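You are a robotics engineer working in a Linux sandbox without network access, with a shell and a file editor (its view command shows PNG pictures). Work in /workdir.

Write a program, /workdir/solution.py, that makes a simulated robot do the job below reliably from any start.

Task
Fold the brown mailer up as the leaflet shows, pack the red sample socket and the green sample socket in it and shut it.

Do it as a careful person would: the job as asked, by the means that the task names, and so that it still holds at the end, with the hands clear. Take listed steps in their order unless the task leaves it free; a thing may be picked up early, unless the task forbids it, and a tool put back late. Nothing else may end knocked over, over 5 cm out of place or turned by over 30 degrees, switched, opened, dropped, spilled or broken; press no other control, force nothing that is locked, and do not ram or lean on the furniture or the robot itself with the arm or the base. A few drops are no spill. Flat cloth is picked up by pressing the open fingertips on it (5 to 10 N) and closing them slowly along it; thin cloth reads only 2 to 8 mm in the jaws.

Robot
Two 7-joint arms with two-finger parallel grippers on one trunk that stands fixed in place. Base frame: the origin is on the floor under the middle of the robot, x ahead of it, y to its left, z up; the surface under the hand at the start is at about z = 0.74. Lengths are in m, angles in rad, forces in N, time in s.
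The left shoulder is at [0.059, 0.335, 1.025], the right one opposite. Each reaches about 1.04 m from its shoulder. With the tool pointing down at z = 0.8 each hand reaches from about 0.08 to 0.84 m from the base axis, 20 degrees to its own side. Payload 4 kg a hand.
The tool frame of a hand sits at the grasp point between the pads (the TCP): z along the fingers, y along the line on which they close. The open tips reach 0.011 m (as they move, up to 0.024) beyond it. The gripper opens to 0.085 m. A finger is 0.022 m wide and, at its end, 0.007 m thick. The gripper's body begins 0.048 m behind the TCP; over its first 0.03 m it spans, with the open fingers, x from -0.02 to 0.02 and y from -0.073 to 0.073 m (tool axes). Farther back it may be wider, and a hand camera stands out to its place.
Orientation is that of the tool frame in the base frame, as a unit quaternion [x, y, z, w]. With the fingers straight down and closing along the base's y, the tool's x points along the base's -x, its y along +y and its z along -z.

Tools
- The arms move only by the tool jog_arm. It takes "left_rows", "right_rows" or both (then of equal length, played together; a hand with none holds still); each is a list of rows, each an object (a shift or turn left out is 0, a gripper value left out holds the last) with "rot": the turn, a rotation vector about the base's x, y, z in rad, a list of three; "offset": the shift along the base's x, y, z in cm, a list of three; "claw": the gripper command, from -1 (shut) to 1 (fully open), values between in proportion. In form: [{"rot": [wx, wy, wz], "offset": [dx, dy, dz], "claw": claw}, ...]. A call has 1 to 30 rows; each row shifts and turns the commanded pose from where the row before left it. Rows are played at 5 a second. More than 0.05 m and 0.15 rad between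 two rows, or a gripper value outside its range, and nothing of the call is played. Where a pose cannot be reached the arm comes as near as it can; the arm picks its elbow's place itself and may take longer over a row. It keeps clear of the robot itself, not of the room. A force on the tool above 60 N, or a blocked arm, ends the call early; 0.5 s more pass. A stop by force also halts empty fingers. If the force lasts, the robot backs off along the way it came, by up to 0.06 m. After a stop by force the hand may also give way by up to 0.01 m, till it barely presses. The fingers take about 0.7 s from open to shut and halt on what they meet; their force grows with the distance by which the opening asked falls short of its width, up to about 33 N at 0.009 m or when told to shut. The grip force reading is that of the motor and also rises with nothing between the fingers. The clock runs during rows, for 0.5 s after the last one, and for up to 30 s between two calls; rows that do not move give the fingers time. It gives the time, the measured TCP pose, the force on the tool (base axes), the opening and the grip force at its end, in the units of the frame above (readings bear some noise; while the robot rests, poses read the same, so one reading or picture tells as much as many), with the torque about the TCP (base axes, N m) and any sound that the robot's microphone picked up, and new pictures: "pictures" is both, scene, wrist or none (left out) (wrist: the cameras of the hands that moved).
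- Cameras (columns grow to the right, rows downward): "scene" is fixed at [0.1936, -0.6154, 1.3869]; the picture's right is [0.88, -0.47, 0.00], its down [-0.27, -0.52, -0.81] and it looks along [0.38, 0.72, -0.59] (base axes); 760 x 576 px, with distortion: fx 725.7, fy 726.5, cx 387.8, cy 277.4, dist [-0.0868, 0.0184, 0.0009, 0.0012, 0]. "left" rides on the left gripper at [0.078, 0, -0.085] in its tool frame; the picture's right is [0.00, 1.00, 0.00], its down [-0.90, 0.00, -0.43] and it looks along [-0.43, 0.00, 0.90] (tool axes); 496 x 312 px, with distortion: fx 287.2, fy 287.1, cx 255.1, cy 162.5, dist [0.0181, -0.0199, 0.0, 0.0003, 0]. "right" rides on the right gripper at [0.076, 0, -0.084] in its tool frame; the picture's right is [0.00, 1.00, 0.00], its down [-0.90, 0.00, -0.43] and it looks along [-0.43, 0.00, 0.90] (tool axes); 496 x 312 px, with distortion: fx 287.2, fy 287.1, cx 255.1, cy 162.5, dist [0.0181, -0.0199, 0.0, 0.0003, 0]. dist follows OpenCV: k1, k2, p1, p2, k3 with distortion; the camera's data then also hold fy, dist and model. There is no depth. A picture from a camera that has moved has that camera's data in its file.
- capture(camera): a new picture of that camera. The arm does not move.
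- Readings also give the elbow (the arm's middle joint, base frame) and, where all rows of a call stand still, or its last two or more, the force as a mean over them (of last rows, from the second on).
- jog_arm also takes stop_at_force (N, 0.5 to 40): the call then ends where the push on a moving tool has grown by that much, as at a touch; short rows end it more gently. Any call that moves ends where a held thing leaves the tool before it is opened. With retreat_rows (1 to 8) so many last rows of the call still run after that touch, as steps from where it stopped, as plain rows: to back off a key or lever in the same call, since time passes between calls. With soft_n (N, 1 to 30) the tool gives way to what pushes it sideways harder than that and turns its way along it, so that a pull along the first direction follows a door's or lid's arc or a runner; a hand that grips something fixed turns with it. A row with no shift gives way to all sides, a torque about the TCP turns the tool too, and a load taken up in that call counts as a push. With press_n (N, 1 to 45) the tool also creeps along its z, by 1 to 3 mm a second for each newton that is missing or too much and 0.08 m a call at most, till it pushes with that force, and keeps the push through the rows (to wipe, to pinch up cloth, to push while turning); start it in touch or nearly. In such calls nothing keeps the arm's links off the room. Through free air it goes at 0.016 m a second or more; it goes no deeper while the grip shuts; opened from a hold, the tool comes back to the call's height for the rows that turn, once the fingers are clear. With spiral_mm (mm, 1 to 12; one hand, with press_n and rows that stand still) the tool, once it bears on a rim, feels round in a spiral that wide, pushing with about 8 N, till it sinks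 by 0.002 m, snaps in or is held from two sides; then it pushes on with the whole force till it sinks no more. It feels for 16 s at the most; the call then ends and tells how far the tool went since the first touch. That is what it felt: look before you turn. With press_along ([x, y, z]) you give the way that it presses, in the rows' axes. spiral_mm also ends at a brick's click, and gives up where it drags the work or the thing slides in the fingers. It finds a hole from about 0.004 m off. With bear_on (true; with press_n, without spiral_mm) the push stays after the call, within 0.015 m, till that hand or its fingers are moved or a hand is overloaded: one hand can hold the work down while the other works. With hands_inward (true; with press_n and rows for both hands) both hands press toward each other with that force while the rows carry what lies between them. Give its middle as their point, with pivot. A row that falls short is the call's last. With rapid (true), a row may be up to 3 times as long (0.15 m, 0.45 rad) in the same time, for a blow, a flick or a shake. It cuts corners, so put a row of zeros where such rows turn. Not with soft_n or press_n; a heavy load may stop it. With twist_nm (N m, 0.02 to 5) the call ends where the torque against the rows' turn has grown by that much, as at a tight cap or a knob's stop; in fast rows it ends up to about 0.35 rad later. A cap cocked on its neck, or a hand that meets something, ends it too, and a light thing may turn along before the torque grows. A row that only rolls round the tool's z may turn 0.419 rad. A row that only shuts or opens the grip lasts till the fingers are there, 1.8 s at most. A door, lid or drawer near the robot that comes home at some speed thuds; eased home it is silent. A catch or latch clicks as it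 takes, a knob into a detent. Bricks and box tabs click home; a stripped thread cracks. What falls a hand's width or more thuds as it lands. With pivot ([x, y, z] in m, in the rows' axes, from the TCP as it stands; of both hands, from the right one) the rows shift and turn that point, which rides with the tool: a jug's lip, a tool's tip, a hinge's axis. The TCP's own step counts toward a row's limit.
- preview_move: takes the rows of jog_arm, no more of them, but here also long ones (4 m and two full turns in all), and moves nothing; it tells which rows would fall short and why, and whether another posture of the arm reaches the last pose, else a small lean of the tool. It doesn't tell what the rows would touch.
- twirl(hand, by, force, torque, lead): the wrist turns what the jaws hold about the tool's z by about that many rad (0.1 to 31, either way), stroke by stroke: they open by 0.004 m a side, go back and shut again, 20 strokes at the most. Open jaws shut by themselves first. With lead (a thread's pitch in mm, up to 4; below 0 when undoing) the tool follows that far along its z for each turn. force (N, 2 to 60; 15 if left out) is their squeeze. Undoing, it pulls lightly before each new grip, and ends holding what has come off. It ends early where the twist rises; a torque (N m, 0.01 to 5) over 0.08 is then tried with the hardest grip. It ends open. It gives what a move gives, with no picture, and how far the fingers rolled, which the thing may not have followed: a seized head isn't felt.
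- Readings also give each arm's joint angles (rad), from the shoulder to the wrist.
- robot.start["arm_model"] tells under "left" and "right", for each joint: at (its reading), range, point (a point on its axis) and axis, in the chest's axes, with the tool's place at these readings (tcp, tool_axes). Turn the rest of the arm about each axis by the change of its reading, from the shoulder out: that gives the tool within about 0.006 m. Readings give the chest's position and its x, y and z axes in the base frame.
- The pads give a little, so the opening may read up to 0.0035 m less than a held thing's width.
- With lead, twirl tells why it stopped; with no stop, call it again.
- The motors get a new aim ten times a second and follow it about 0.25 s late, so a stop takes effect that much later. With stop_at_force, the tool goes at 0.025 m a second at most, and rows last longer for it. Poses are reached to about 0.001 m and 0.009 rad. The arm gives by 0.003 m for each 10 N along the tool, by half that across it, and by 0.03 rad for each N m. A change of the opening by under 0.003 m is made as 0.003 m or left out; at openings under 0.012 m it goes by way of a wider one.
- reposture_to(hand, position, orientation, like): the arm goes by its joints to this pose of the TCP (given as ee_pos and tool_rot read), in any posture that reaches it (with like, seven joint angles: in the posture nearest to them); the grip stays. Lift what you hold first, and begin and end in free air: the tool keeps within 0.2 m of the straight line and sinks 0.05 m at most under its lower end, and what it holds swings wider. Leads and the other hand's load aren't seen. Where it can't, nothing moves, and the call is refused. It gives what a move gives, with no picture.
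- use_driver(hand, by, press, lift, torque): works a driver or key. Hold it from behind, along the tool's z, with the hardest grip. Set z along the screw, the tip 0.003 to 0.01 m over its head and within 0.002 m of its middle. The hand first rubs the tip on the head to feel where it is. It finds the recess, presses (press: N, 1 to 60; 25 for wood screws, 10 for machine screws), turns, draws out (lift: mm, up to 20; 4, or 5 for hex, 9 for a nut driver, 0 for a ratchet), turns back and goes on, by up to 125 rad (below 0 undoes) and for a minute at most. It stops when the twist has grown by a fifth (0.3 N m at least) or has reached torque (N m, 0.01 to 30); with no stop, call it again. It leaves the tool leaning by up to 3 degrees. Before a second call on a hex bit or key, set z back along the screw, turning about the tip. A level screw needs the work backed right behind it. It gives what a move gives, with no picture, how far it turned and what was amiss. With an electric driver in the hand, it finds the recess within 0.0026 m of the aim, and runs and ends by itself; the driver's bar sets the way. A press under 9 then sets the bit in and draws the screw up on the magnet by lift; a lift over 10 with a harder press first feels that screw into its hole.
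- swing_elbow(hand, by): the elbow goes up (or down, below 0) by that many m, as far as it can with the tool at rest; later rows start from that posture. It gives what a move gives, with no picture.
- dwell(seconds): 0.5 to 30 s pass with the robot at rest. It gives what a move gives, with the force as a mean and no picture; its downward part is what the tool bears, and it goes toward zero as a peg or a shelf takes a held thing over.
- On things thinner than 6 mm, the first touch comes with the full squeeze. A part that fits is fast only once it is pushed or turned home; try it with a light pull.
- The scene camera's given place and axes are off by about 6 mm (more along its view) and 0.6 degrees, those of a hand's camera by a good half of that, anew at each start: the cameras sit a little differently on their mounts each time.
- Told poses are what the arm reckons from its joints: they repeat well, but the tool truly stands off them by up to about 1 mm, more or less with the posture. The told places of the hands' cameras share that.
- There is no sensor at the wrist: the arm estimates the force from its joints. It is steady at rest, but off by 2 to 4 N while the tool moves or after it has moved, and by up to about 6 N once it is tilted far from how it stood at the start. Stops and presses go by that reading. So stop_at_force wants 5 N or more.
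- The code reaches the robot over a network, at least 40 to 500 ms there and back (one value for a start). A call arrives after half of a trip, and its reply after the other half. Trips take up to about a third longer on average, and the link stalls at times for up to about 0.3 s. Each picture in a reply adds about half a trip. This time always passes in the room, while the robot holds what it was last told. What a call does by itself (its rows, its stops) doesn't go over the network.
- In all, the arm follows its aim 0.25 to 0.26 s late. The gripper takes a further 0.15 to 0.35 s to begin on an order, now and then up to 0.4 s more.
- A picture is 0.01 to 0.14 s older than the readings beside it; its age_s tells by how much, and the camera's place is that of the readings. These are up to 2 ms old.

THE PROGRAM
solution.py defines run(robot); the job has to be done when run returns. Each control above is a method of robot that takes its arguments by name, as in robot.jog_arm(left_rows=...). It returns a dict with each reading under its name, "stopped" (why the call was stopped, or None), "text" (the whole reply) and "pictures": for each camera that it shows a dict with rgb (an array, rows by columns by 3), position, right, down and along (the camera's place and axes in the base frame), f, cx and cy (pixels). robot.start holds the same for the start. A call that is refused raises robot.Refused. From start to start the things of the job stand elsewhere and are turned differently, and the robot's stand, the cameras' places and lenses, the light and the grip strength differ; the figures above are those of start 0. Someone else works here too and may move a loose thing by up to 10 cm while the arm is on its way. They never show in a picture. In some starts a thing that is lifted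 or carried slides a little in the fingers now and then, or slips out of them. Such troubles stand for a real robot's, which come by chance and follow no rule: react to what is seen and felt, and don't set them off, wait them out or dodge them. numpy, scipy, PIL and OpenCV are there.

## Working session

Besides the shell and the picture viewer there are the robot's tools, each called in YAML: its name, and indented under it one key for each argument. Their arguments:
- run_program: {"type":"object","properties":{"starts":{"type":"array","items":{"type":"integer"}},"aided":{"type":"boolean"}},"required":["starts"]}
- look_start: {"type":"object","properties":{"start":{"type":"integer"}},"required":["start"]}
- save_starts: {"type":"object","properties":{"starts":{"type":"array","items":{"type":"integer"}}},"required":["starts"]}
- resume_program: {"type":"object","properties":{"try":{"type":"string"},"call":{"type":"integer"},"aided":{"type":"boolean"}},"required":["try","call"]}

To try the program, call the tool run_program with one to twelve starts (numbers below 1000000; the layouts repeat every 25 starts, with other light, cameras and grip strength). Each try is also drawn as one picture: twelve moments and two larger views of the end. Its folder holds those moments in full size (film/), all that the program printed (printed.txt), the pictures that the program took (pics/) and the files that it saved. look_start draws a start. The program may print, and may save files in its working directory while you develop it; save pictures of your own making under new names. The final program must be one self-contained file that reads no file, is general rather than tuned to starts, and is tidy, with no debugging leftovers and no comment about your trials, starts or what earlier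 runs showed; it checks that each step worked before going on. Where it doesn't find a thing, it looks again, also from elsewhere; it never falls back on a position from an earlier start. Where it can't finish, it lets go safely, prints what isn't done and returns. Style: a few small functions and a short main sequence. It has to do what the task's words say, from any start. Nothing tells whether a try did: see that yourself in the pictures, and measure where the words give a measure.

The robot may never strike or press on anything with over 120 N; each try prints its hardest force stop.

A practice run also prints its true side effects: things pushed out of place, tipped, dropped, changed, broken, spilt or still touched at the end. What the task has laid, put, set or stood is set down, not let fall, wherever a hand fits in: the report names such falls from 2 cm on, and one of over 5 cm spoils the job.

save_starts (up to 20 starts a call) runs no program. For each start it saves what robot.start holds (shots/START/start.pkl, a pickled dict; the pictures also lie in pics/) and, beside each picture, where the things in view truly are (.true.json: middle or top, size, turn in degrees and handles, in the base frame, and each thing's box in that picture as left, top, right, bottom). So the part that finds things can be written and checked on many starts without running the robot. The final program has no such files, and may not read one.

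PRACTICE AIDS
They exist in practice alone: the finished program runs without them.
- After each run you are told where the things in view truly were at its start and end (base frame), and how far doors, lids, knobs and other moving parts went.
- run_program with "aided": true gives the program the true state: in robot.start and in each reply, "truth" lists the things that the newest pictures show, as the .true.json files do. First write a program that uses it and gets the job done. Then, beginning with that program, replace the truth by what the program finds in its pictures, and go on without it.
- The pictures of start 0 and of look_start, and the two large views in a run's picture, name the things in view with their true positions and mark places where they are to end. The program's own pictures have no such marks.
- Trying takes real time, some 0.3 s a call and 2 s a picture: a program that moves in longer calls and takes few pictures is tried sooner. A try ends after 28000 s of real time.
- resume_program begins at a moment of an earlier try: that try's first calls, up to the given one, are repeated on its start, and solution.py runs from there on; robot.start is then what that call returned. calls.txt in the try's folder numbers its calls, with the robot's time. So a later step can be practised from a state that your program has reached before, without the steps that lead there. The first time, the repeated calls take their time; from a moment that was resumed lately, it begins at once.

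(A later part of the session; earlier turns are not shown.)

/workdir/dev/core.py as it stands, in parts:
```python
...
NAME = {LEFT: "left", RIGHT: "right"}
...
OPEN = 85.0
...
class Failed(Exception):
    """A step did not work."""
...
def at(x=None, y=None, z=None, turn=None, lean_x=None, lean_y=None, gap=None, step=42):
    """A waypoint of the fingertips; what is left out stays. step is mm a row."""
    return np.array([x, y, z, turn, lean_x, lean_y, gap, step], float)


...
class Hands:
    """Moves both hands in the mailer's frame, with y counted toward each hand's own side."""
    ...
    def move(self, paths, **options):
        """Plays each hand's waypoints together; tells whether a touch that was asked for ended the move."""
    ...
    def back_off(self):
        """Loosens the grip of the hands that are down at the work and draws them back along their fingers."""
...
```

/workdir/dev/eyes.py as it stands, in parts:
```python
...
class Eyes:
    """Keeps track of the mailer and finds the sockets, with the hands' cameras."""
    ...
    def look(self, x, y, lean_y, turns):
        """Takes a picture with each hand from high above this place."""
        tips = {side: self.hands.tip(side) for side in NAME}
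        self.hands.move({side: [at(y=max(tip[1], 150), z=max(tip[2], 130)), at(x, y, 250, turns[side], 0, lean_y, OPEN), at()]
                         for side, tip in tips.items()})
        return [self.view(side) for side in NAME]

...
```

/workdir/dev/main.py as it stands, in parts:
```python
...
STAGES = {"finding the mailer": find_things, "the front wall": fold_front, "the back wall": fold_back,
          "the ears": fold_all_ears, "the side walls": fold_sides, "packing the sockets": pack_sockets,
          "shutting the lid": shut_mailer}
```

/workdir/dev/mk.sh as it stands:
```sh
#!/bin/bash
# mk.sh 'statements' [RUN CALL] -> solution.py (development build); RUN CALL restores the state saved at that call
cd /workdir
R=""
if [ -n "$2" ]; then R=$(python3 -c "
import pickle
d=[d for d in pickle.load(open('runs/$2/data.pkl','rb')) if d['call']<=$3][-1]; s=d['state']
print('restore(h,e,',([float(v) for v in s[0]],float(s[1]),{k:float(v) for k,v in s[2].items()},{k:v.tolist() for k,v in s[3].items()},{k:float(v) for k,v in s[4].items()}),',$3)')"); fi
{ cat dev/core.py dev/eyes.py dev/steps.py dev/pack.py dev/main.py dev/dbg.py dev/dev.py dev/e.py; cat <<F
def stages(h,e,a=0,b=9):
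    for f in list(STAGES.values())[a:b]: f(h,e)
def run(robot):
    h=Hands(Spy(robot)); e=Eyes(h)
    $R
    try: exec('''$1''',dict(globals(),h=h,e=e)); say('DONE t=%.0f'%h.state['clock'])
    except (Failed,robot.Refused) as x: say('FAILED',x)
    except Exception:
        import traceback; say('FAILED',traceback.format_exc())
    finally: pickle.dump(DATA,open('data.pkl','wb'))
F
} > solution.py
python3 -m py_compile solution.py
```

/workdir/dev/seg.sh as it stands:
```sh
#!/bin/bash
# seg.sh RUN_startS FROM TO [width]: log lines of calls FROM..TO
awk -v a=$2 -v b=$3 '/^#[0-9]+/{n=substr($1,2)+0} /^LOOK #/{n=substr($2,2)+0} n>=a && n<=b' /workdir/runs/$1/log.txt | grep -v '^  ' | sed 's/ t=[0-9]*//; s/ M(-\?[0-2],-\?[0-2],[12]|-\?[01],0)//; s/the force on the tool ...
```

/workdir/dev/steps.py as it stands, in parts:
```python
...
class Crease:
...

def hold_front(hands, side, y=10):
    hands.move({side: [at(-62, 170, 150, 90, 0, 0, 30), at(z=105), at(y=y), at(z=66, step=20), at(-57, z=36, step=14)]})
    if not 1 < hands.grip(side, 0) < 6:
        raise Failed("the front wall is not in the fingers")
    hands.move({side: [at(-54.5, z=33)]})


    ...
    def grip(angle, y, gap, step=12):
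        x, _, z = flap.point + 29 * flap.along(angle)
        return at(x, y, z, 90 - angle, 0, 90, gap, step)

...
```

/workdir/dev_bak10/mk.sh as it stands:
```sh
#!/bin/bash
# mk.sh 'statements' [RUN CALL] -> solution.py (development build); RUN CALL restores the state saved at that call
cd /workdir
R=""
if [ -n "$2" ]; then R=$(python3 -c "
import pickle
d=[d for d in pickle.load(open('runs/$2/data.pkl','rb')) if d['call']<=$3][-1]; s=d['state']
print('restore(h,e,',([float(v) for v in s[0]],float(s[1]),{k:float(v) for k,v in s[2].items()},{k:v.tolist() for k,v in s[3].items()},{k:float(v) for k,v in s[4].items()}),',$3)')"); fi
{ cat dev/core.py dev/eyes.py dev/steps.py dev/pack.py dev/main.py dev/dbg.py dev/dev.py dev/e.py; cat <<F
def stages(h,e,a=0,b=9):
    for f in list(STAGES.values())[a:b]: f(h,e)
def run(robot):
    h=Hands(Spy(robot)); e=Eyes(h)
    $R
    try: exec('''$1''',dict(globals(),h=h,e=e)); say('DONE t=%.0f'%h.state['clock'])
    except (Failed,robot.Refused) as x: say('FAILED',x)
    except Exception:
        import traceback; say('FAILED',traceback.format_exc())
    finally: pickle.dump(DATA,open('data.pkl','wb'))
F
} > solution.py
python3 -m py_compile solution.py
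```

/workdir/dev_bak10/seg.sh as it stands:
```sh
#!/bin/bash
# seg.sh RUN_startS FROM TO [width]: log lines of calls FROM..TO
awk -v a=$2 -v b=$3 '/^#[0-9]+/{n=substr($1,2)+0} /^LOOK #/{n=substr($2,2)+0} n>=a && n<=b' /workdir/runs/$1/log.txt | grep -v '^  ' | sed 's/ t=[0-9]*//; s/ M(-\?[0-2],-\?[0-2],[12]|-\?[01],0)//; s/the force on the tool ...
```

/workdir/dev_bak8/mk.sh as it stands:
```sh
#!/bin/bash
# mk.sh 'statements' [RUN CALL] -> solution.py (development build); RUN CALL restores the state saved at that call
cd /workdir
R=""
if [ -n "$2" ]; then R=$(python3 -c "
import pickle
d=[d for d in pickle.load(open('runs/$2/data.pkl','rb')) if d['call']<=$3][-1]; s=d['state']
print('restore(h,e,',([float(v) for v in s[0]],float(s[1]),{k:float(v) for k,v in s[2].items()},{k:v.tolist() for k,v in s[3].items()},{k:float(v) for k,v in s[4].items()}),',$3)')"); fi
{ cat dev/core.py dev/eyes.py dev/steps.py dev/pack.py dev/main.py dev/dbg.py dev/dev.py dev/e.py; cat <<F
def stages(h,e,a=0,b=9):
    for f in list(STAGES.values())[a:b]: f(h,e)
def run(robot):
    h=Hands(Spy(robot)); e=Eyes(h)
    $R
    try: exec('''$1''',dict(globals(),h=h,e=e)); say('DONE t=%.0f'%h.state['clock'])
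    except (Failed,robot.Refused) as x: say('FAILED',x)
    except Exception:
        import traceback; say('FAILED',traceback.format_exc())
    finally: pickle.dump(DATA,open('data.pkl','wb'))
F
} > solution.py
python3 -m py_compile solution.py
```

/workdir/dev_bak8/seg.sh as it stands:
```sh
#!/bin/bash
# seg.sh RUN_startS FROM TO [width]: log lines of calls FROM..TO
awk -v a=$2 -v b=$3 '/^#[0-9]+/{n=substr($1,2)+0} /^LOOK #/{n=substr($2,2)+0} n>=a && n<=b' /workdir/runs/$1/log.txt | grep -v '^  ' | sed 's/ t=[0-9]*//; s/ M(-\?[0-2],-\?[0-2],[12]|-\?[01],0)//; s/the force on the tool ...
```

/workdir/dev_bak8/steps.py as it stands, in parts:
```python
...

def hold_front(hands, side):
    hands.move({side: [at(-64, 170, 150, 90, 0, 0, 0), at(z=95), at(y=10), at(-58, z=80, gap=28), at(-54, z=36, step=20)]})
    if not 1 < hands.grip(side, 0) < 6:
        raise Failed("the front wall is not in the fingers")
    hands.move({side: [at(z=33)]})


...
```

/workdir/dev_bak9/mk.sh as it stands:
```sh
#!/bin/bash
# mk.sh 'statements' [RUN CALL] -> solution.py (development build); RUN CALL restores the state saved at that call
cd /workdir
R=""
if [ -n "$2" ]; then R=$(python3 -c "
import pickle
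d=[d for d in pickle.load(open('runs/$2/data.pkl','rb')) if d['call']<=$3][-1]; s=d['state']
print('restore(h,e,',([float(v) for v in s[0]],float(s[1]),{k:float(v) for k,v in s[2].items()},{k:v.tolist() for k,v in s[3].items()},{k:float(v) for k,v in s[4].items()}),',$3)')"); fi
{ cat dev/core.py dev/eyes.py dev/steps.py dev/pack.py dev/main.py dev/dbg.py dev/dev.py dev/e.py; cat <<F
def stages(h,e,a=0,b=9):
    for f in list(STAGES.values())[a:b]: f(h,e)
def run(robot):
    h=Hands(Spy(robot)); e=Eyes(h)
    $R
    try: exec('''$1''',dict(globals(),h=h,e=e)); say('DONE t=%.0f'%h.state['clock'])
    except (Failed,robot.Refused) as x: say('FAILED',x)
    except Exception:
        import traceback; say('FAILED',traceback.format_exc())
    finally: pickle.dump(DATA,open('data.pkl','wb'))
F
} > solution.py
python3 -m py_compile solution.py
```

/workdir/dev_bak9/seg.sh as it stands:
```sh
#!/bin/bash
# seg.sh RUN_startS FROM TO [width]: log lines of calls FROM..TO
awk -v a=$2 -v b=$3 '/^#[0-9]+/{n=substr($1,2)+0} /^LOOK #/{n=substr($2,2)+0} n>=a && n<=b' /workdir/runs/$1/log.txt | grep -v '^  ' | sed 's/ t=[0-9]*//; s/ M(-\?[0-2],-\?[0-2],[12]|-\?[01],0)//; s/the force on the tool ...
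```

```bash
cd /workdir; dev/mk.sh 'stages(h,e,6)' 048_start197 282 && echo ok
```

```text
ok
```

resume_program:
  try: "048_start197"
  call: 282
  aided: true

```text
start 197: the program ran to its end; ended at 813 s after 72 calls; force stops 0; side effects: none; picture: runs/055_start197/film.png
truly, at the start (base frame, m): brown mailer middle [0.336, 0.031, 0.741], turned -106.0 degrees; red sample socket middle [0.576, 0.287, 0.768], turned 107.0 degrees; brown mailer inside top [0.34, 0.029, 0.743], turned -106.0 degrees; green sample socket middle [0.57, -0.228, 0.768], turned 159.0 degrees; socket lid middle [0.572, 0.286, 0.794], turned to -0.0 degrees (shut 0.0, open 115.0); yellow plug middle [0.394, 0.392, 0.746], turned 90.0 degrees; brown mailer left inner wall middle [0.394, 0.225, 0.741], turned to 0.0 degrees (shut 90.0, open 0.0); green plug middle [0.342, 0.392, 0.746], turned 90.0 degrees; socket lid middle [0.568, -0.231, 0.794], turned to -0.0 degrees (shut 0.0, open 115.0); brown mailer left wall top middle [0.383, 0.19, 0.741], turned to 0.0 degrees (shut 90.0, open 0.0); caged glass middle [0.413, -0.345, 0.794], turned 0.0 degrees; brown mailer left back ear middle [0.452, 0.115, 0.741], turned to 0.0 degrees (shut 90.0, open 0.0); brown mailer left outer wall middle [0.373, 0.153, 0.741], turned to -0.0 degrees (shut 90.0, open 0.0); brown mailer right lid wing middle [0.474, -0.122, 0.741], turned to 0.0 degrees (shut 90.0, open 0.0); brown mailer left lid wing middle [0.535, 0.084, 0.741], turned to 0.0 degrees (shut 90.0, open 0.0); brown mailer right back ear middle [0.388, -0.103, 0.741], turned to 0.0 degrees (shut 90.0, open 0.0)
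truly, at the end (base frame, m): brown mailer left wall top middle [0.436, 0.118, 0.81], turned to 90.4 degrees (shut 90.0, open 0.0); brown mailer right wall top middle [0.423, -0.062, 0.811], turned to 89.9 degrees (shut 90.0, open 0.0); brown mailer right lid wing middle [0.425, -0.052, 0.783], turned to 93.0 degrees (shut 90.0, open 0.0); brown mailer left lid wing middle [0.437, 0.108, 0.783], turned to 93.6 degrees (shut 90.0, open 0.0); brown mailer left outer wall middle [0.436, 0.121, 0.776], turned to 89.6 degrees (shut 90.0, open 0.0); brown mailer right outer wall middle [0.423, -0.065, 0.776], turned to 89.6 degrees (shut 90.0, open 0.0); brown mailer left inner wall middle [0.436, 0.114, 0.777], turned to 89.0 degrees (shut 90.0, open 0.0); brown mailer right inner wall middle [0.423, -0.058, 0.777], turned to 89.5 degrees (shut 90.0, open 0.0); brown mailer lid middle [0.43, 0.028, 0.808], turned to 91.4 degrees (shut 90.0, open 0.0); brown mailer front wall middle [0.375, 0.032, 0.776], turned to 89.3 degrees (shut 90.0, open 0.0); brown mailer tuck flap middle [0.378, 0.032, 0.775], turned to 88.2 degrees (shut 90.0, open 0.0); brown mailer back wall middle [0.483, 0.024, 0.776], turned to 91.1 degrees (shut 90.0, open 0.0); caged glass middle [0.413, -0.345, 0.794], turned 0.0 degrees; yellow plug middle [0.394, 0.392, 0.746], turned 90.0 degrees; green plug middle [0.342, 0.392, 0.746], turned 90.0 degrees; red plug middle [0.29, 0.392, 0.746], turned 90.0 degrees
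truly, parts that move: socket lid turns from 0 (shut) to 115 (open) degrees: -0 at the start, -0 to -0 on the way, -0 at the end; brown mailer left inner wall turns from 90 (shut) to 0 (open) degrees: 0 at the start, 0 to 109.6 on the way, 89 at the end; socket lid turns from 0 (shut) to 115 (open) degrees: -0 at the start, -0 to -0 on the way, -0 at the end; brown mailer left wall top turns from 90 (shut) to 0 (open) degrees: 0 at the start, -0.8 to 96.6 on the way, 90.4 at the end; brown mailer left back ear turns from 90 (shut) to 0 (open) degrees: 0 at the start, -29.3 to 144.7 on the way, 90 at the end; brown mailer left outer wall turns from 90 (shut) to 0 (open) degrees: -0 at the start, -0 to 90.4 on the way, 89.6 at the end; brown mailer right lid wing turns from 90 (shut) to 0 (open) degrees: 0 at the start, -0.8 to 168.9 on the way, 93 at the end; brown mailer left lid wing turns from 90 (shut) to 0 (open) degrees: 0 at the start, -0.4 to 168.4 on the way, 93.6 at the end
```

```bash
cd /workdir; dev/seg.sh 055_start197 282 400 170
```

```text
#283 front l(-57,10,35) F(-1,-2,2) j-8,36,-136 e136 back=89 front=90 Lfe=90 Linner=88 Louter=90 Lwalltop=91 Rfe=90 Rinner=89 Router=90 Rwalltop=91 
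#284 grip0 l(-57,10,35) F(-0,-3,1) j-8,36,-136 e136 o2.8 
#285 front l(-55,10,35) F(-4,-1,6) j-8,36,-136 e136 o2.8 
#286 flap r(56,150,270) F(-2,-2,2) j-38,58,-56 e139 
#287 flap r(55,52,205) F(-3,-1,0) j-46,49,-15 e117 
#288 ELBOW r(55,52,205) F(-2,-1,1) j-19,74,-9 e124 
#289 grip0 r(55,50,205) F(-2,-1,1) j-19,74,-9 e124 o3.2 
#290 flap r(26,52,172) F(-5,-2,2) j-21,71,95 e121 o3.2 flap=96 
#291 flap r(34,52,195) F(-3,-5,-0) j-20,73,43 e123 o2.8 flap=49 
#292 grip30 r(34,53,195) F(-3,-3,-0) j-20,73,43 e123 
#293 flap r(34,151,261) F(-2,-0,0) j-10,69,4 e140 
#294 ront_go l(-55,10,35) F(0,-1,-1) j-8,36,-136 e136 o2.8 
#295 grip28 l(-55,10,36) F(0,-1,1) j-8,36,-136 e136 
#296 ront_go l(-64,170,100) F(-1,-3,-1) j-10,39,-113 e142 Lbe=90 
#297  l(-10,150,250) F(-1,-1,-1) j-32,61,-11 e143 r(-10,150,250) F(-3,0,1) j-12,56,-22 e144 
#300  l(-9,150,249) F(-1,-2,1) j-77,62,133 e138 r(-10,150,250) F(-2,0,0) j-41,54,144 e143 
LOOK #302 flap R (432,27,-4) e(1,-1,0.1) flap=51/48 [90,91,-2]
#304 front r(-57,10,35) F(-0,-0,2) j7,41,-136 e135 Rbe=90 
#305 grip0 r(-58,10,35) F(-0,1,-1) j7,40,-136 e135 o3.2 M(-4,1,1|-0,0) 
#306 front r(-57,10,35) F(-3,1,5) j7,41,-136 e135 o2.8 M(-4,2,1|-0,0) 
#307 wing l(110,122,128) F(-1,-3,2) j-60,51,109 e114 M(-3,2,1|-0,0) 
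#308 wing l(46,48,129) F(-1,-1,2) j-63,34,110 e114 Lwing=141 lid=-2 
#309 wing l(52,47,128) F(-2,-2,-1) j-63,35,110 e114 Lwing=168 
#310 wait 
#311 wing l(45,170,128) F(-1,-3,2) j-60,51,113 e115 Lwing=94 
#312 ront_go r(-56,10,35) F(-0,-1,0) j7,41,-136 e135 o2.8 M(-3,1,2|-0,0) 
#313 grip28 r(-55,10,36) F(0,-1,1) j7,41,-136 e135 
#314 ront_go r(-65,170,100) F(0,-2,-2) j8,39,-122 e142 
#315  l(-10,149,250) F(-1,-2,0) j-78,62,132 e137 r(-11,150,249) F(0,1,-1) j-6,56,-20 e144 
#318  l(-10,150,249) F(-2,-2,1) j-30,61,-11 e143 r(-10,150,250) F(-1,1,-0) j-34,54,147 e144 
LOOK #320 wing L (431,29,-4) e(1,-0,0.5) Lwing=95/94 [91,91,-2]
#321 front l(-57,10,36) F(-1,-2,1) j-8,35,-137 e136 
#322 grip0 l(-57,10,36) F(-0,-2,0) j-8,35,-137 e136 o2.8 M(-3,0,1|-0,0) 
#323 front l(-56,9,36) F(-5,-0,6) j-9,36,-136 e136 o2.8 
#324 wing r(110,122,128) F(-1,-1,-0) j-30,52,146 e125 
#325 wing r(46,48,128) F(-2,0,1) j-38,38,160 e125 Rwing=141 flap=47 
#326 wing r(52,46,128) F(-4,-1,0) j-38,38,158 e125 lid=0 Rwing=169 
#327 wait 
#328 wing r(45,170,128) F(-2,-1,-1) j-30,51,155 e127 Rwing=93 
#329 ront_go l(-54,10,36) F(-0,-1,-0) j-10,36,-138 e136 o3.2 
#330 grip28 l(-55,11,36) F(-1,-1,0) j-10,36,-138 e136 
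#331 ront_go l(-65,170,100) F(-1,-2,0) j-12,39,-114 e142 
#332  l(-9,150,250) F(-1,-2,1) j-32,61,-12 e143 r(-10,150,251) F(-1,-1,0) j-32,55,147 e143 
#335  l(-11,149,250) F(-0,-1,0) j-80,62,130 e137 r(-10,150,250) F(-0,-1,0) j-6,57,-20 e144 
LOOK #337 wing R (431,29,-3) e(1,-0,0.7) mis0.005 Rwing=95/93 [91,91,-2]
#339 lid r(55,170,241) F(-1,-0,1) j-20,71,55 e141 l(-4,95,70) F(-2,-2,28) j-20,30,-66 e136 o74.4 
#340 lid r(28,10,154) F(-1,0,4) j-19,65,36 e136 lid=8 flap=112 
#341 lid r(-14,9,90) F(-2,-2,5) j-7,37,11 e138 lid=56 flap=118 
#343  r(-17,10,86) F(-0,0,4) j-8,37,11 e138 lid=61 flap=115 
#343 lid r(-17,10,86) F(-0,0,4) j-8,37,11 e138 
#344 lid r(-36,10,87) F(3,-1,4) j-17,45,23 e136 lid=66 flap=106 
#345 lid r(-44,10,67) F(1,1,10) j-16,41,21 e135 lid=91 flap=88 
#346 wait 
#347 lid r(-47,10,140) F(1,-0,-1) j-19,53,25 e138 
#348 lid l(-4,171,148) F(-2,-2,0) j-16,49,-65 e140 
#349  l(-10,150,250) F(-1,-2,-0) j-30,61,-12 e143 r(-10,150,250) F(-1,-0,-1) j-52,54,139 e143 
#352  l(-9,150,250) F(-0,-2,1) j-78,61,133 e138 r(-10,151,250) F(-1,-0,1) j-17,56,-22 e144 
LOOK #354 shut_lid R (431,27,-4) e(1,-1,0.2) lid=91/? flap=87/? [90,92,91]
DONE
```

```bash
cd /workdir; python3 - <<'E'
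p='dev/steps.py'; s=open(p).read()
s=s.replace('''    hands.move({side: [at(-62, 170, 150, 90, 0, 0, 30), at(z=105), at(y=y), at(z=66, step=20), at(-57, z=36, step=14)]})
    if not 1 < hands.grip(side, 0) < 6:
        raise Failed("the front wall is not in the fingers")
    hands.move({side: [at(-54.5, z=33)]})''','''    hands.move({side: [at(-62, 170, 150, 90, 0, 0, 30), at(z=105), at(y=10), at(z=66, step=20), at(-57, z=36, step=14),
                       at(gap=18), at(-54.5)]})
    if not 1 < hands.grip(side, 0) < 6:
        raise Failed("the front wall is not in the fingers")
    hands.move({side: [at(z=33)]})''')
s=s.replace("def hold_front(hands, side, y=10):","def hold_front(hands, side):")
open(p,'w').write(s)
p='dev/eyes.py'; s=open(p).read()
s=s.replace('''        tips = {side: self.hands.tip(side) for side in NAME}
        self.hands.move({side: [at(y=max(tip[1], 150), z=max(tip[2], 130)), at(x, y, 250, turns[side], 0, lean_y, OPEN), at()]
                         for side, tip in tips.items()})
        return''','''        for _ in range(2):
            tips = {side: self.hands.tip(side) for side in NAME}
            with suppress(Failed):
                self.hands.move({side: [at(y=max(tip[1], 150), z=max(tip[2], 130)), at(x, y, 250, turns[side], 0, lean_y, OPEN), at()]
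                                 for side, tip in tips.items()})
                break
            self.hands.back_off()
        return''')
open(p,'w').write(s)
p='dev/main.py'; s=open(p).read()
s+='''

def run(robot):
    hands = Hands(robot)
    eyes = Eyes(hands)
    for number, stage in enumerate(STAGES.values()):
        try:
            stage(hands, eyes)
        except (Failed, robot.Refused) as trouble:
            with suppress(Failed, robot.Refused):
                hands.back_off()
            print(f"Stopped: {trouble}. Not done: {', '.join(list(STAGES)[number:])}.")
            return
    print("The mailer is folded, packed and shut.")
'''
open(p,'w').write(s)
E
dev/mk.sh 'stages(h,e)' && rm -rf dev_bak11 && cp -r dev dev_bak11
```

```text
(no output)
```

run_program:
  starts: [200,203,206,208,209,211,212,214,215,216,217,218]
  aided: true

```text
start 200: the program ran to its end; ended at 856 s after 341 calls; force stops 0; side effects: none; picture: runs/056_start200/film.png
truly, at the start (base frame, m): brown mailer middle [0.39, 0.028, 0.741], turned -89.0 degrees; red sample socket middle [0.523, 0.255, 0.768], turned -69.0 degrees; brown mailer inside top [0.394, 0.028, 0.743], turned -89.0 degrees; green sample socket middle [0.615, -0.22, 0.768], turned -145.0 degrees; socket lid middle [0.526, 0.257, 0.794], turned to -0.0 degrees (shut 0.0, open 115.0); socket lid middle [0.617, -0.224, 0.794], turned to -0.0 degrees (shut 0.0, open 115.0); caged glass middle [0.463, -0.345, 0.794], turned 0.0 degrees; yellow plug middle [0.444, 0.392, 0.746], turned 90.0 degrees; brown mailer left back ear middle [0.475, 0.143, 0.741], turned to 0.0 degrees (shut 90.0, open 0.0); brown mailer left lid wing middle [0.564, 0.138, 0.741], turned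 to 0.0 degrees (shut 90.0, open 0.0); brown mailer left inner wall middle [0.387, 0.231, 0.741], turned to 0.0 degrees (shut 90.0, open 0.0); brown mailer right inner wall middle [0.393, -0.175, 0.741], turned to 0.0 degrees (shut 90.0, open 0.0); brown mailer left wall top middle [0.387, 0.193, 0.741], turned to 0.0 degrees (shut 90.0, open 0.0); brown mailer right back ear middle [0.479, -0.085, 0.741], turned to 0.0 degrees (shut 90.0, open 0.0); brown mailer right wall top middle [0.393, -0.138, 0.741], turned to 0.0 degrees (shut 90.0, open 0.0); brown mailer left outer wall middle [0.388, 0.156, 0.741], turned to -0.0 degrees (shut 90.0, open 0.0)
truly, at the end (base frame, m): brown mailer middle [0.442, 0.024, 0.741], turned -86.0 degrees; brown mailer right wall top middle [0.447, -0.066, 0.81], turned to 92.1 degrees (shut 90.0, open 0.0); brown mailer left wall top middle [0.436, 0.115, 0.811], turned to 89.1 degrees (shut 90.0, open 0.0); brown mailer right lid wing middle [0.449, -0.055, 0.783], turned to 94.6 degrees (shut 90.0, open 0.0); brown mailer right outer wall middle [0.448, -0.069, 0.776], turned to 89.6 degrees (shut 90.0, open 0.0); brown mailer left lid wing middle [0.438, 0.105, 0.783], turned to 93.9 degrees (shut 90.0, open 0.0); brown mailer right inner wall middle [0.447, -0.062, 0.776], turned to 87.3 degrees (shut 90.0, open 0.0); brown mailer left outer wall middle [0.436, 0.118, 0.776], turned to 89.6 degrees (shut 90.0, open 0.0); brown mailer left inner wall middle [0.436, 0.111, 0.777], turned to 90.3 degrees (shut 90.0, open 0.0); brown mailer lid middle [0.442, 0.025, 0.808], turned to 91.4 degrees (shut 90.0, open 0.0); brown mailer back wall middle [0.495, 0.028, 0.776], turned to 91.1 degrees (shut 90.0, open 0.0); brown mailer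 front wall middle [0.387, 0.021, 0.776], turned to 89.3 degrees (shut 90.0, open 0.0); brown mailer tuck flap middle [0.39, 0.021, 0.775], turned to 88.2 degrees (shut 90.0, open 0.0); caged glass middle [0.463, -0.345, 0.794], turned 0.0 degrees; yellow plug middle [0.444, 0.392, 0.746], turned 90.0 degrees; green plug middle [0.392, 0.392, 0.746], turned 90.0 degrees
truly, parts that move: socket lid turns from 0 (shut) to 115 (open) degrees: -0 at the start, -0 to -0 on the way, -0 at the end; socket lid turns from 0 (shut) to 115 (open) degrees: -0 at the start, -0 to -0 on the way, -0 at the end; brown mailer left back ear turns from 90 (shut) to 0 (open) degrees: 0 at the start, -28.4 to 147.3 on the way, 89.8 at the end; brown mailer left lid wing turns from 90 (shut) to 0 (open) degrees: 0 at the start, -0.1 to 168.8 on the way, 93.9 at the end; brown mailer left inner wall turns from 90 (shut) to 0 (open) degrees: 0 at the start, 0 to 110.4 on the way, 90.3 at the end; brown mailer right inner wall turns from 90 (shut) to 0 (open) degrees: 0 at the start, 0 to 110.4 on the way, 87.3 at the end; brown mailer left wall top turns from 90 (shut) to 0 (open) degrees: 0 at the start, 0 to 97.2 on the way, 89.1 at the end; brown mailer right back ear turns from 90 (shut) to 0 (open) degrees: 0 at the start, -28.4 to 145.6 on the way, 89.5 at the end

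start 203: the program ran to its end; ended at 1022 s after 422 calls; force stops 0; side effects: none; picture: runs/056_start203/film.png
truly, at the start (base frame, m): brown mailer middle [0.367, 0.206, 0.741], turned -68.0 degrees; red sample socket middle [0.582, 0.404, 0.768], turned 105.0 degrees; brown mailer inside top [0.371, 0.207, 0.743], turned -68.0 degrees; green sample socket middle [0.469, -0.099, 0.768], turned -56.0 degrees; socket lid middle [0.578, 0.403, 0.794], turned to -0.0 degrees (shut 0.0, open 115.0); brown mailer left lid wing middle [0.488, 0.372, 0.741], turned to 0.0 degrees (shut 90.0, open 0.0); brown mailer left back ear middle [0.404, 0.344, 0.741], turned to 0.0 degrees (shut 90.0, open 0.0); yellow plug middle [0.394, 0.492, 0.746], turned 90.0 degrees; socket lid middle [0.473, -0.097, 0.794], turned to -0.0 degrees (shut 0.0, open 115.0); green plug middle [0.342, 0.492, 0.746], turned 90.0 degrees; brown mailer lid middle [0.529, 0.272, 0.741], turned to -0.0 degrees (shut 90.0, open 0.0); brown mailer tuck flap middle [0.606, 0.304, 0.741], turned to -0.0 degrees (shut 90.0, open 0.0); brown mailer back wall middle [0.449, 0.239, 0.741], turned to -0.0 degrees (shut 90.0, open 0.0); brown mailer left wall top middle [0.304, 0.359, 0.741], turned to -0.0 degrees (shut 90.0, open 0.0); brown mailer left outer wall middle [0.318, 0.324, 0.741], turned to 0.0 degrees (shut 90.0, open 0.0); brown mailer right inner wall middle [0.444, 0.018, 0.741], turned to -0.0 degrees (shut 90.0, open 0.0)
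truly, at the end (base frame, m): brown mailer left wall top middle [0.424, 0.185, 0.81], turned to 92.5 degrees (shut 90.0, open 0.0); brown mailer right wall top middle [0.421, 0.005, 0.811], turned to 87.2 degrees (shut 90.0, open 0.0); brown mailer left lid wing middle [0.425, 0.176, 0.783], turned to 93.6 degrees (shut 90.0, open 0.0); brown mailer right lid wing middle [0.423, 0.015, 0.783], turned to 94.4 degrees (shut 90.0, open 0.0); brown mailer left outer wall middle [0.424, 0.189, 0.776], turned to 89.6 degrees (shut 90.0, open 0.0); brown mailer right outer wall middle [0.421, 0.002, 0.776], turned to 89.6 degrees (shut 90.0, open 0.0); brown mailer left inner wall middle [0.424, 0.182, 0.776], turned to 86.9 degrees (shut 90.0, open 0.0); brown mailer right inner wall middle [0.421, 0.009, 0.777], turned to 92.2 degrees (shut 90.0, open 0.0); brown mailer lid middle [0.423, 0.095, 0.808], turned to 91.4 degrees (shut 90.0, open 0.0); brown mailer front wall middle [0.368, 0.096, 0.776], turned to 89.2 degrees (shut 90.0, open 0.0); brown mailer tuck flap middle [0.371, 0.096, 0.775], turned to 88.2 degrees (shut 90.0, open 0.0); brown mailer back wall middle [0.476, 0.094, 0.776], turned to 91.1 degrees (shut 90.0, open 0.0); caged glass middle [0.413, -0.245, 0.794], turned 0.0 degrees; thumb nut middle [0.263, -0.225, 0.747], turned -90.0 degrees; yellow plug middle [0.394, 0.492, 0.746], turned 90.0 degrees; green plug middle [0.342, 0.492, 0.746], turned 90.0 degrees
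truly, parts that move: socket lid turns from 0 (shut) to 115 (open) degrees: -0 at the start, -0 to -0 on the way, -0 at the end; brown mailer left lid wing turns from 90 (shut) to 0 (open) degrees: 0 at the start, -1.1 to 168.9 on the way, 93.6 at the end; brown mailer left back ear turns from 90 (shut) to 0 (open) degrees: 0 at the start, -32.6 to 148.3 on the way, 89.5 at the end; socket lid turns from 0 (shut) to 115 (open) degrees: -0 at the start, -0 to -0 on the way, -0 at the end; brown mailer lid turns from 90 (shut) to 0 (open) degrees: -0 at the start, -15.2 to 91.4 on the way, 91.4 at the end; brown mailer tuck flap turns from 90 (shut) to 0 (open) degrees: -0 at the start, -0.1 to 116 on the way, 88.2 at the end; brown mailer back wall turns from 90 (shut) to 0 (open) degrees: -0 at the start, -0 to 149.5 on the way, 91.1 at the end; brown mailer left wall top turns from 90 (shut) to 0 (open) degrees: -0 at the start, -0.1 to 97.9 on the way, 92.5 at the end

start 206: the program ran to its end; ended at 892 s after 329 calls; force stops 0; side effects: none; picture: runs/056_start206/film.png
truly, at the start (base frame, m): brown mailer middle [0.465, 0.051, 0.741], turned -86.0 degrees; red sample socket middle [0.671, 0.252, 0.768], turned 142.0 degrees; brown mailer inside top [0.469, 0.052, 0.743], turned -86.0 degrees; green sample socket middle [0.711, -0.238, 0.768], turned -140.0 degrees; blackened bulb middle [0.413, -0.545, 0.781], turned -90.0 degrees; new bulb middle [0.413, -0.485, 0.781], turned -90.0 degrees; scrap tray middle [0.528, -0.68, 0.757], turned -90.0 degrees; bulb holder middle [0.413, -0.515, 0.75], turned -90.0 degrees; green bus bar middle [0.588, -0.805, 0.747], turned 0.0 degrees; thumb nut middle [0.413, -0.385, 0.747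], turned -90.0 degrees; brown bus bar middle [0.588, -0.845, 0.747], turned 0.0 degrees; caged glass middle [0.563, -0.345, 0.794], turned 0.0 degrees; blue plug middle [0.388, 0.392, 0.746], turned 90.0 degrees; blue bus bar middle [0.588, -0.885, 0.747], turned 0.0 degrees; red plug middle [0.44, 0.392, 0.746], turned 90.0 degrees; thumb nut middle [0.413, -0.325, 0.747], turned -90.0 degrees
truly, at the end (base frame, m): brown mailer left wall top middle [0.468, 0.143, 0.81], turned to 92.1 degrees (shut 90.0, open 0.0); brown mailer right wall top middle [0.482, -0.037, 0.811], turned to 86.3 degrees (shut 90.0, open 0.0); brown mailer left lid wing middle [0.47, 0.132, 0.783], turned to 96.0 degrees (shut 90.0, open 0.0); brown mailer right lid wing middle [0.483, -0.025, 0.783], turned to 97.5 degrees (shut 90.0, open 0.0); brown mailer left outer wall middle [0.467, 0.146, 0.776], turned to 89.6 degrees (shut 90.0, open 0.0); brown mailer right outer wall middle [0.483, -0.04, 0.776], turned to 89.6 degrees (shut 90.0, open 0.0); brown mailer left inner wall middle [0.468, 0.139, 0.776], turned to 87.3 degrees (shut 90.0, open 0.0); brown mailer right inner wall middle [0.482, -0.033, 0.777], turned to 93.1 degrees (shut 90.0, open 0.0); brown mailer lid middle [0.475, 0.053, 0.808], turned to 91.4 degrees (shut 90.0, open 0.0); brown mailer front wall middle [0.421, 0.049, 0.776], turned to 89.3 degrees (shut 90.0, open 0.0); brown mailer tuck flap middle [0.424, 0.049, 0.775], turned to 88.2 degrees (shut 90.0, open 0.0); brown mailer back wall middle [0.528, 0.057, 0.776], turned to 91.1 degrees (shut 90.0, open 0.0); red plug middle [0.44, 0.392, 0.746], turned 90.0 degrees; green plug middle [0.492, 0.392, 0.746], turned 90.0 degrees; blue plug middle [0.388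, 0.392, 0.746], turned 90.0 degrees; yellow plug middle [0.544, 0.392, 0.746], turned 90.0 degrees
truly, parts that move: brown mailer left inner wall turns from 90 (shut) to 0 (open) degrees: 0 at the start, 0 to 109.4 on the way, 87.3 at the end; brown mailer left wall top turns from 90 (shut) to 0 (open) degrees: 0 at the start, 0 to 98.5 on the way, 92.1 at the end; brown mailer left outer wall turns from 90 (shut) to 0 (open) degrees: -0 at the start, -0.1 to 90.3 on the way, 89.6 at the end; socket lid turns from 0 (shut) to 115 (open) degrees: -0 at the start, -0 to -0 on the way, -0 at the end; brown mailer left front ear turns from 90 (shut) to 0 (open) degrees: -0 at the start, -27.9 to 145.7 on the way, 89.5 at the end; brown mailer left back ear turns from 90 (shut) to 0 (open) degrees: 0 at the start, -28.7 to 147.9 on the way, 89.5 at the end; brown mailer right inner wall turns from 90 (shut) to 0 (open) degrees: 0 at the start, 0 to 109.4 on the way, 93.1 at the end; brown mailer right wall top turns from 90 (shut) to 0 (open) degrees: 0 at the start, -0.7 to 98.1 on the way, 86.3 at the end

start 208: the program ran to its end; ended at 814 s after 335 calls; force stops 0; side effects: none; picture: runs/056_start208/film.png
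truly, at the start (base frame, m): brown mailer middle [0.507, 0.011, 0.741], turned -90.0 degrees; red sample socket middle [0.67, 0.226, 0.768], turned 45.0 degrees; brown mailer inside top [0.511, 0.011, 0.743], turned -90.0 degrees; green sample socket middle [0.629, -0.244, 0.768], turned 173.0 degrees; socket lid middle [0.628, -0.248, 0.794], turned to -0.0 degrees (shut 0.0, open 115.0); socket lid middle [0.667, 0.229, 0.794], turned to -0.0 degrees (shut 0.0, open 115.0); brown mailer right inner wall middle [0.508, -0.192, 0.741], turned to 0.0 degrees (shut 90.0, open 0.0); green plug middle [0.492, 0.342, 0.746], turned 90.0 degrees; yellow plug middle [0.544, 0.342, 0.746], turned 90.0 degrees; brown mailer left inner wall middle [0.507, 0.214, 0.741], turned to 0.0 degrees (shut 90.0, open 0.0); brown mailer right wall top middle [0.507, -0.154, 0.741], turned to 0.0 degrees (shut 90.0, open 0.0); red plug middle [0.44, 0.342, 0.746], turned 90.0 degrees; brown mailer left wall top middle [0.507, 0.177, 0.741], turned to 0.0 degrees (shut 90.0, open 0.0); brown mailer right outer wall middle [0.507, -0.117, 0.741], turned to -0.0 degrees (shut 90.0, open 0.0); caged glass middle [0.563, -0.395, 0.794], turned 0.0 degrees; blue plug middle [0.388, 0.342, 0.746], turned 90.0 degrees
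truly, at the end (base frame, m): brown mailer middle [0.501, 0.018, 0.741], turned -88.0 degrees; brown mailer right wall top middle [0.504, -0.072, 0.811], turned to 89.7 degrees (shut 90.0, open 0.0); brown mailer left wall top middle [0.498, 0.109, 0.811], turned to 87.9 degrees (shut 90.0, open 0.0); brown mailer right lid wing middle [0.505, -0.061, 0.783], turned to 94.5 degrees (shut 90.0, open 0.0); brown mailer left lid wing middle [0.5, 0.098, 0.783], turned to 94.8 degrees (shut 90.0, open 0.0); brown mailer right outer wall middle [0.504, -0.075, 0.776], turned to 89.6 degrees (shut 90.0, open 0.0); brown mailer left outer wall middle [0.498, 0.112, 0.776], turned to 89.6 degrees (shut 90.0, open 0.0); brown mailer right inner wall middle [0.504, -0.068, 0.777], turned to 89.7 degrees (shut 90.0, open 0.0); brown mailer left inner wall middle [0.498, 0.105, 0.777], turned to 91.5 degrees (shut 90.0, open 0.0); brown mailer lid middle [0.501, 0.018, 0.808], turned to 91.4 degrees (shut 90.0, open 0.0); brown mailer front wall middle [0.446, 0.017, 0.776], turned to 89.3 degrees (shut 90.0, open 0.0); brown mailer tuck flap middle [0.449, 0.017, 0.775], turned to 88.2 degrees (shut 90.0, open 0.0); brown mailer back wall middle [0.554, 0.02, 0.776], turned to 91.1 degrees (shut 90.0, open 0.0); green plug middle [0.492, 0.342, 0.746], turned 90.0 degrees; red plug middle [0.44, 0.342, 0.746], turned 90.0 degrees; yellow plug middle [0.544, 0.342, 0.746], turned 90.0 degrees
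truly, parts that move: socket lid turns from 0 (shut) to 115 (open) degrees: -0 at the start, -0 to -0 on the way, -0 at the end; socket lid turns from 0 (shut) to 115 (open) degrees: -0 at the start, -0 to -0 on the way, -0 at the end; brown mailer right inner wall turns from 90 (shut) to 0 (open) degrees: 0 at the start, 0 to 109.6 on the way, 89.7 at the end; brown mailer left inner wall turns from 90 (shut) to 0 (open) degrees: 0 at the start, 0 to 109.6 on the way, 91.5 at the end; brown mailer right wall top turns from 90 (shut) to 0 (open) degrees: 0 at the start, -0.7 to 98.8 on the way, 89.7 at the end; brown mailer left wall top turns from 90 (shut) to 0 (open) degrees: 0 at the start, 0 to 97.2 on the way, 87.9 at the end; brown mailer right outer wall turns from 90 (shut) to 0 (open) degrees: -0 at the start, -0.1 to 90.4 on the way, 89.6 at the end; brown mailer right front ear turns from 90 (shut) to 0 (open) degrees: -0 at the start, -30.6 to 145.1 on the way, 89.5 at the end

start 209: the program ran to its end; ended at 859 s after 355 calls; force stops 0; side effects: none; picture: runs/056_start209/film.png
truly, at the start (base frame, m): brown mailer middle [0.451, 0.112, 0.741], turned -105.0 degrees; red sample socket middle [0.618, 0.325, 0.768], turned 62.0 degrees; brown mailer inside top [0.455, 0.111, 0.743], turned -105.0 degrees; green sample socket middle [0.636, -0.136, 0.768], turned 4.0 degrees; socket lid middle [0.636, -0.132, 0.794], turned to -0.0 degrees (shut 0.0, open 115.0); brown mailer right back ear middle [0.505, -0.021, 0.741], turned to 0.0 degrees (shut 90.0, open 0.0); brown mailer right lid wing middle [0.592, -0.038, 0.741], turned to 0.0 degrees (shut 90.0, open 0.0); brown mailer right wall top middle [0.408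, -0.048, 0.741], turned to 0.0 degrees (shut 90.0, open 0.0); brown mailer right inner wall middle [0.398, -0.084, 0.741], turned to 0.0 degrees (shut 90.0, open 0.0); caged glass middle [0.513, -0.295, 0.794], turned 0.0 degrees; brown mailer right outer wall middle [0.418, -0.011, 0.741], turned to -0.0 degrees (shut 90.0, open 0.0); brown mailer lid middle [0.621, 0.066, 0.741], turned to -0.0 degrees (shut 90.0, open 0.0); brown mailer back wall middle [0.537, 0.089, 0.741], turned to -0.0 degrees (shut 90.0, open 0.0); socket lid middle [0.615, 0.327, 0.794], turned to -0.0 degrees (shut 0.0, open 115.0); brown mailer left inner wall middle [0.505, 0.308, 0.741], turned to 0.0 degrees (shut 90.0, open 0.0); brown mailer left wall top middle [0.495, 0.272, 0.741], turned to 0.0 degrees (shut 90.0, open 0.0)
truly, at the end (base frame, m): brown mailer right wall top middle [0.448, 0.003, 0.811], turned to 86.7 degrees (shut 90.0, open 0.0); brown mailer left wall top middle [0.456, 0.183, 0.81], turned to 92.1 degrees (shut 90.0, open 0.0); brown mailer right lid wing middle [0.451, 0.012, 0.783], turned to 93.1 degrees (shut 90.0, open 0.0); brown mailer left lid wing middle [0.457, 0.173, 0.783], turned to 94.3 degrees (shut 90.0, open 0.0); brown mailer right outer wall middle [0.448, -0.001, 0.776], turned to 89.6 degrees (shut 90.0, open 0.0); brown mailer right inner wall middle [0.449, 0.007, 0.777], turned to 92.7 degrees (shut 90.0, open 0.0); brown mailer left outer wall middle [0.456, 0.186, 0.776], turned to 89.6 degrees (shut 90.0, open 0.0); brown mailer left inner wall middle [0.456, 0.179, 0.776], turned to 87.3 degrees (shut 90.0, open 0.0); brown mailer lid middle [0.452, 0.093, 0.808], turned to 91.4 degrees (shut 90.0, open 0.0); brown mailer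 front wall middle [0.398, 0.095, 0.776], turned to 89.3 degrees (shut 90.0, open 0.0); brown mailer back wall middle [0.505, 0.091, 0.776], turned to 91.1 degrees (shut 90.0, open 0.0); brown mailer tuck flap middle [0.401, 0.095, 0.775], turned to 88.2 degrees (shut 90.0, open 0.0); green plug middle [0.442, 0.442, 0.746], turned 90.0 degrees; yellow plug middle [0.494, 0.442, 0.746], turned 90.0 degrees; red plug middle [0.39, 0.442, 0.746], turned 90.0 degrees; caged glass middle [0.513, -0.295, 0.794], turned 0.0 degrees
truly, parts that move: socket lid turns from 0 (shut) to 115 (open) degrees: -0 at the start, -0 to -0 on the way, -0 at the end; brown mailer right back ear turns from 90 (shut) to 0 (open) degrees: 0 at the start, -27.8 to 146.5 on the way, 89.5 at the end; brown mailer right lid wing turns from 90 (shut) to 0 (open) degrees: 0 at the start, -1.4 to 168.2 on the way, 93.1 at the end; brown mailer right wall top turns from 90 (shut) to 0 (open) degrees: 0 at the start, -0.1 to 98.1 on the way, 86.7 at the end; brown mailer right inner wall turns from 90 (shut) to 0 (open) degrees: 0 at the start, 0 to 107.8 on the way, 92.7 at the end; brown mailer right outer wall turns from 90 (shut) to 0 (open) degrees: -0 at the start, -0.1 to 90.4 on the way, 89.6 at the end; brown mailer lid turns from 90 (shut) to 0 (open) degrees: -0 at the start, -13.9 to 91.4 on the way, 91.4 at the end; brown mailer back wall turns from 90 (shut) to 0 (open) degrees: -0 at the start, -0 to 148.3 on the way, 91.1 at the end

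start 211: the program ran to its end; ended at 881 s after 386 calls; force stops 0; side effects: none; picture: runs/056_start211/film.png
truly, at the start (base frame, m): brown mailer middle [0.325, 0.025, 0.741], turned -79.0 degrees; red sample socket middle [0.602, 0.233, 0.768], turned 128.0 degrees; brown mailer inside top [0.329, 0.026, 0.743], turned -79.0 degrees; green sample socket middle [0.528, -0.239, 0.768], turned 135.0 degrees; socket lid middle [0.525, -0.242, 0.794], turned to -0.0 degrees (shut 0.0, open 115.0); socket lid middle [0.599, 0.23, 0.794], turned to -0.0 degrees (shut 0.0, open 115.0); brown mailer left lid wing middle [0.476, 0.165, 0.741], turned to 0.0 degrees (shut 90.0, open 0.0); brown mailer lid middle [0.497, 0.059, 0.741], turned to -0.0 degrees (shut 90.0, open 0.0); brown mailer left back ear middle [0.389, 0.154, 0.741], turned to 0.0 degrees (shut 90.0, open 0.0); brown mailer tuck flap middle [0.579, 0.075, 0.741], turned to -0.0 degrees (shut 90.0, open 0.0); brown mailer right inner wall middle [0.365, -0.174, 0.741], turned to 0.0 degrees (shut 90.0, open 0.0); caged glass middle [0.413, -0.395, 0.794], turned 0.0 degrees; brown mailer right back ear middle [0.433, -0.07, 0.741], turned to 0.0 degrees (shut 90.0, open 0.0); brown mailer right wall top middle [0.357, -0.138, 0.741], turned to 0.0 degrees (shut 90.0, open 0.0); brown mailer right lid wing middle [0.518, -0.046, 0.741], turned to 0.0 degrees (shut 90.0, open 0.0); brown mailer back wall middle [0.412, 0.042, 0.741], turned to -0.0 degrees (shut 90.0, open 0.0)
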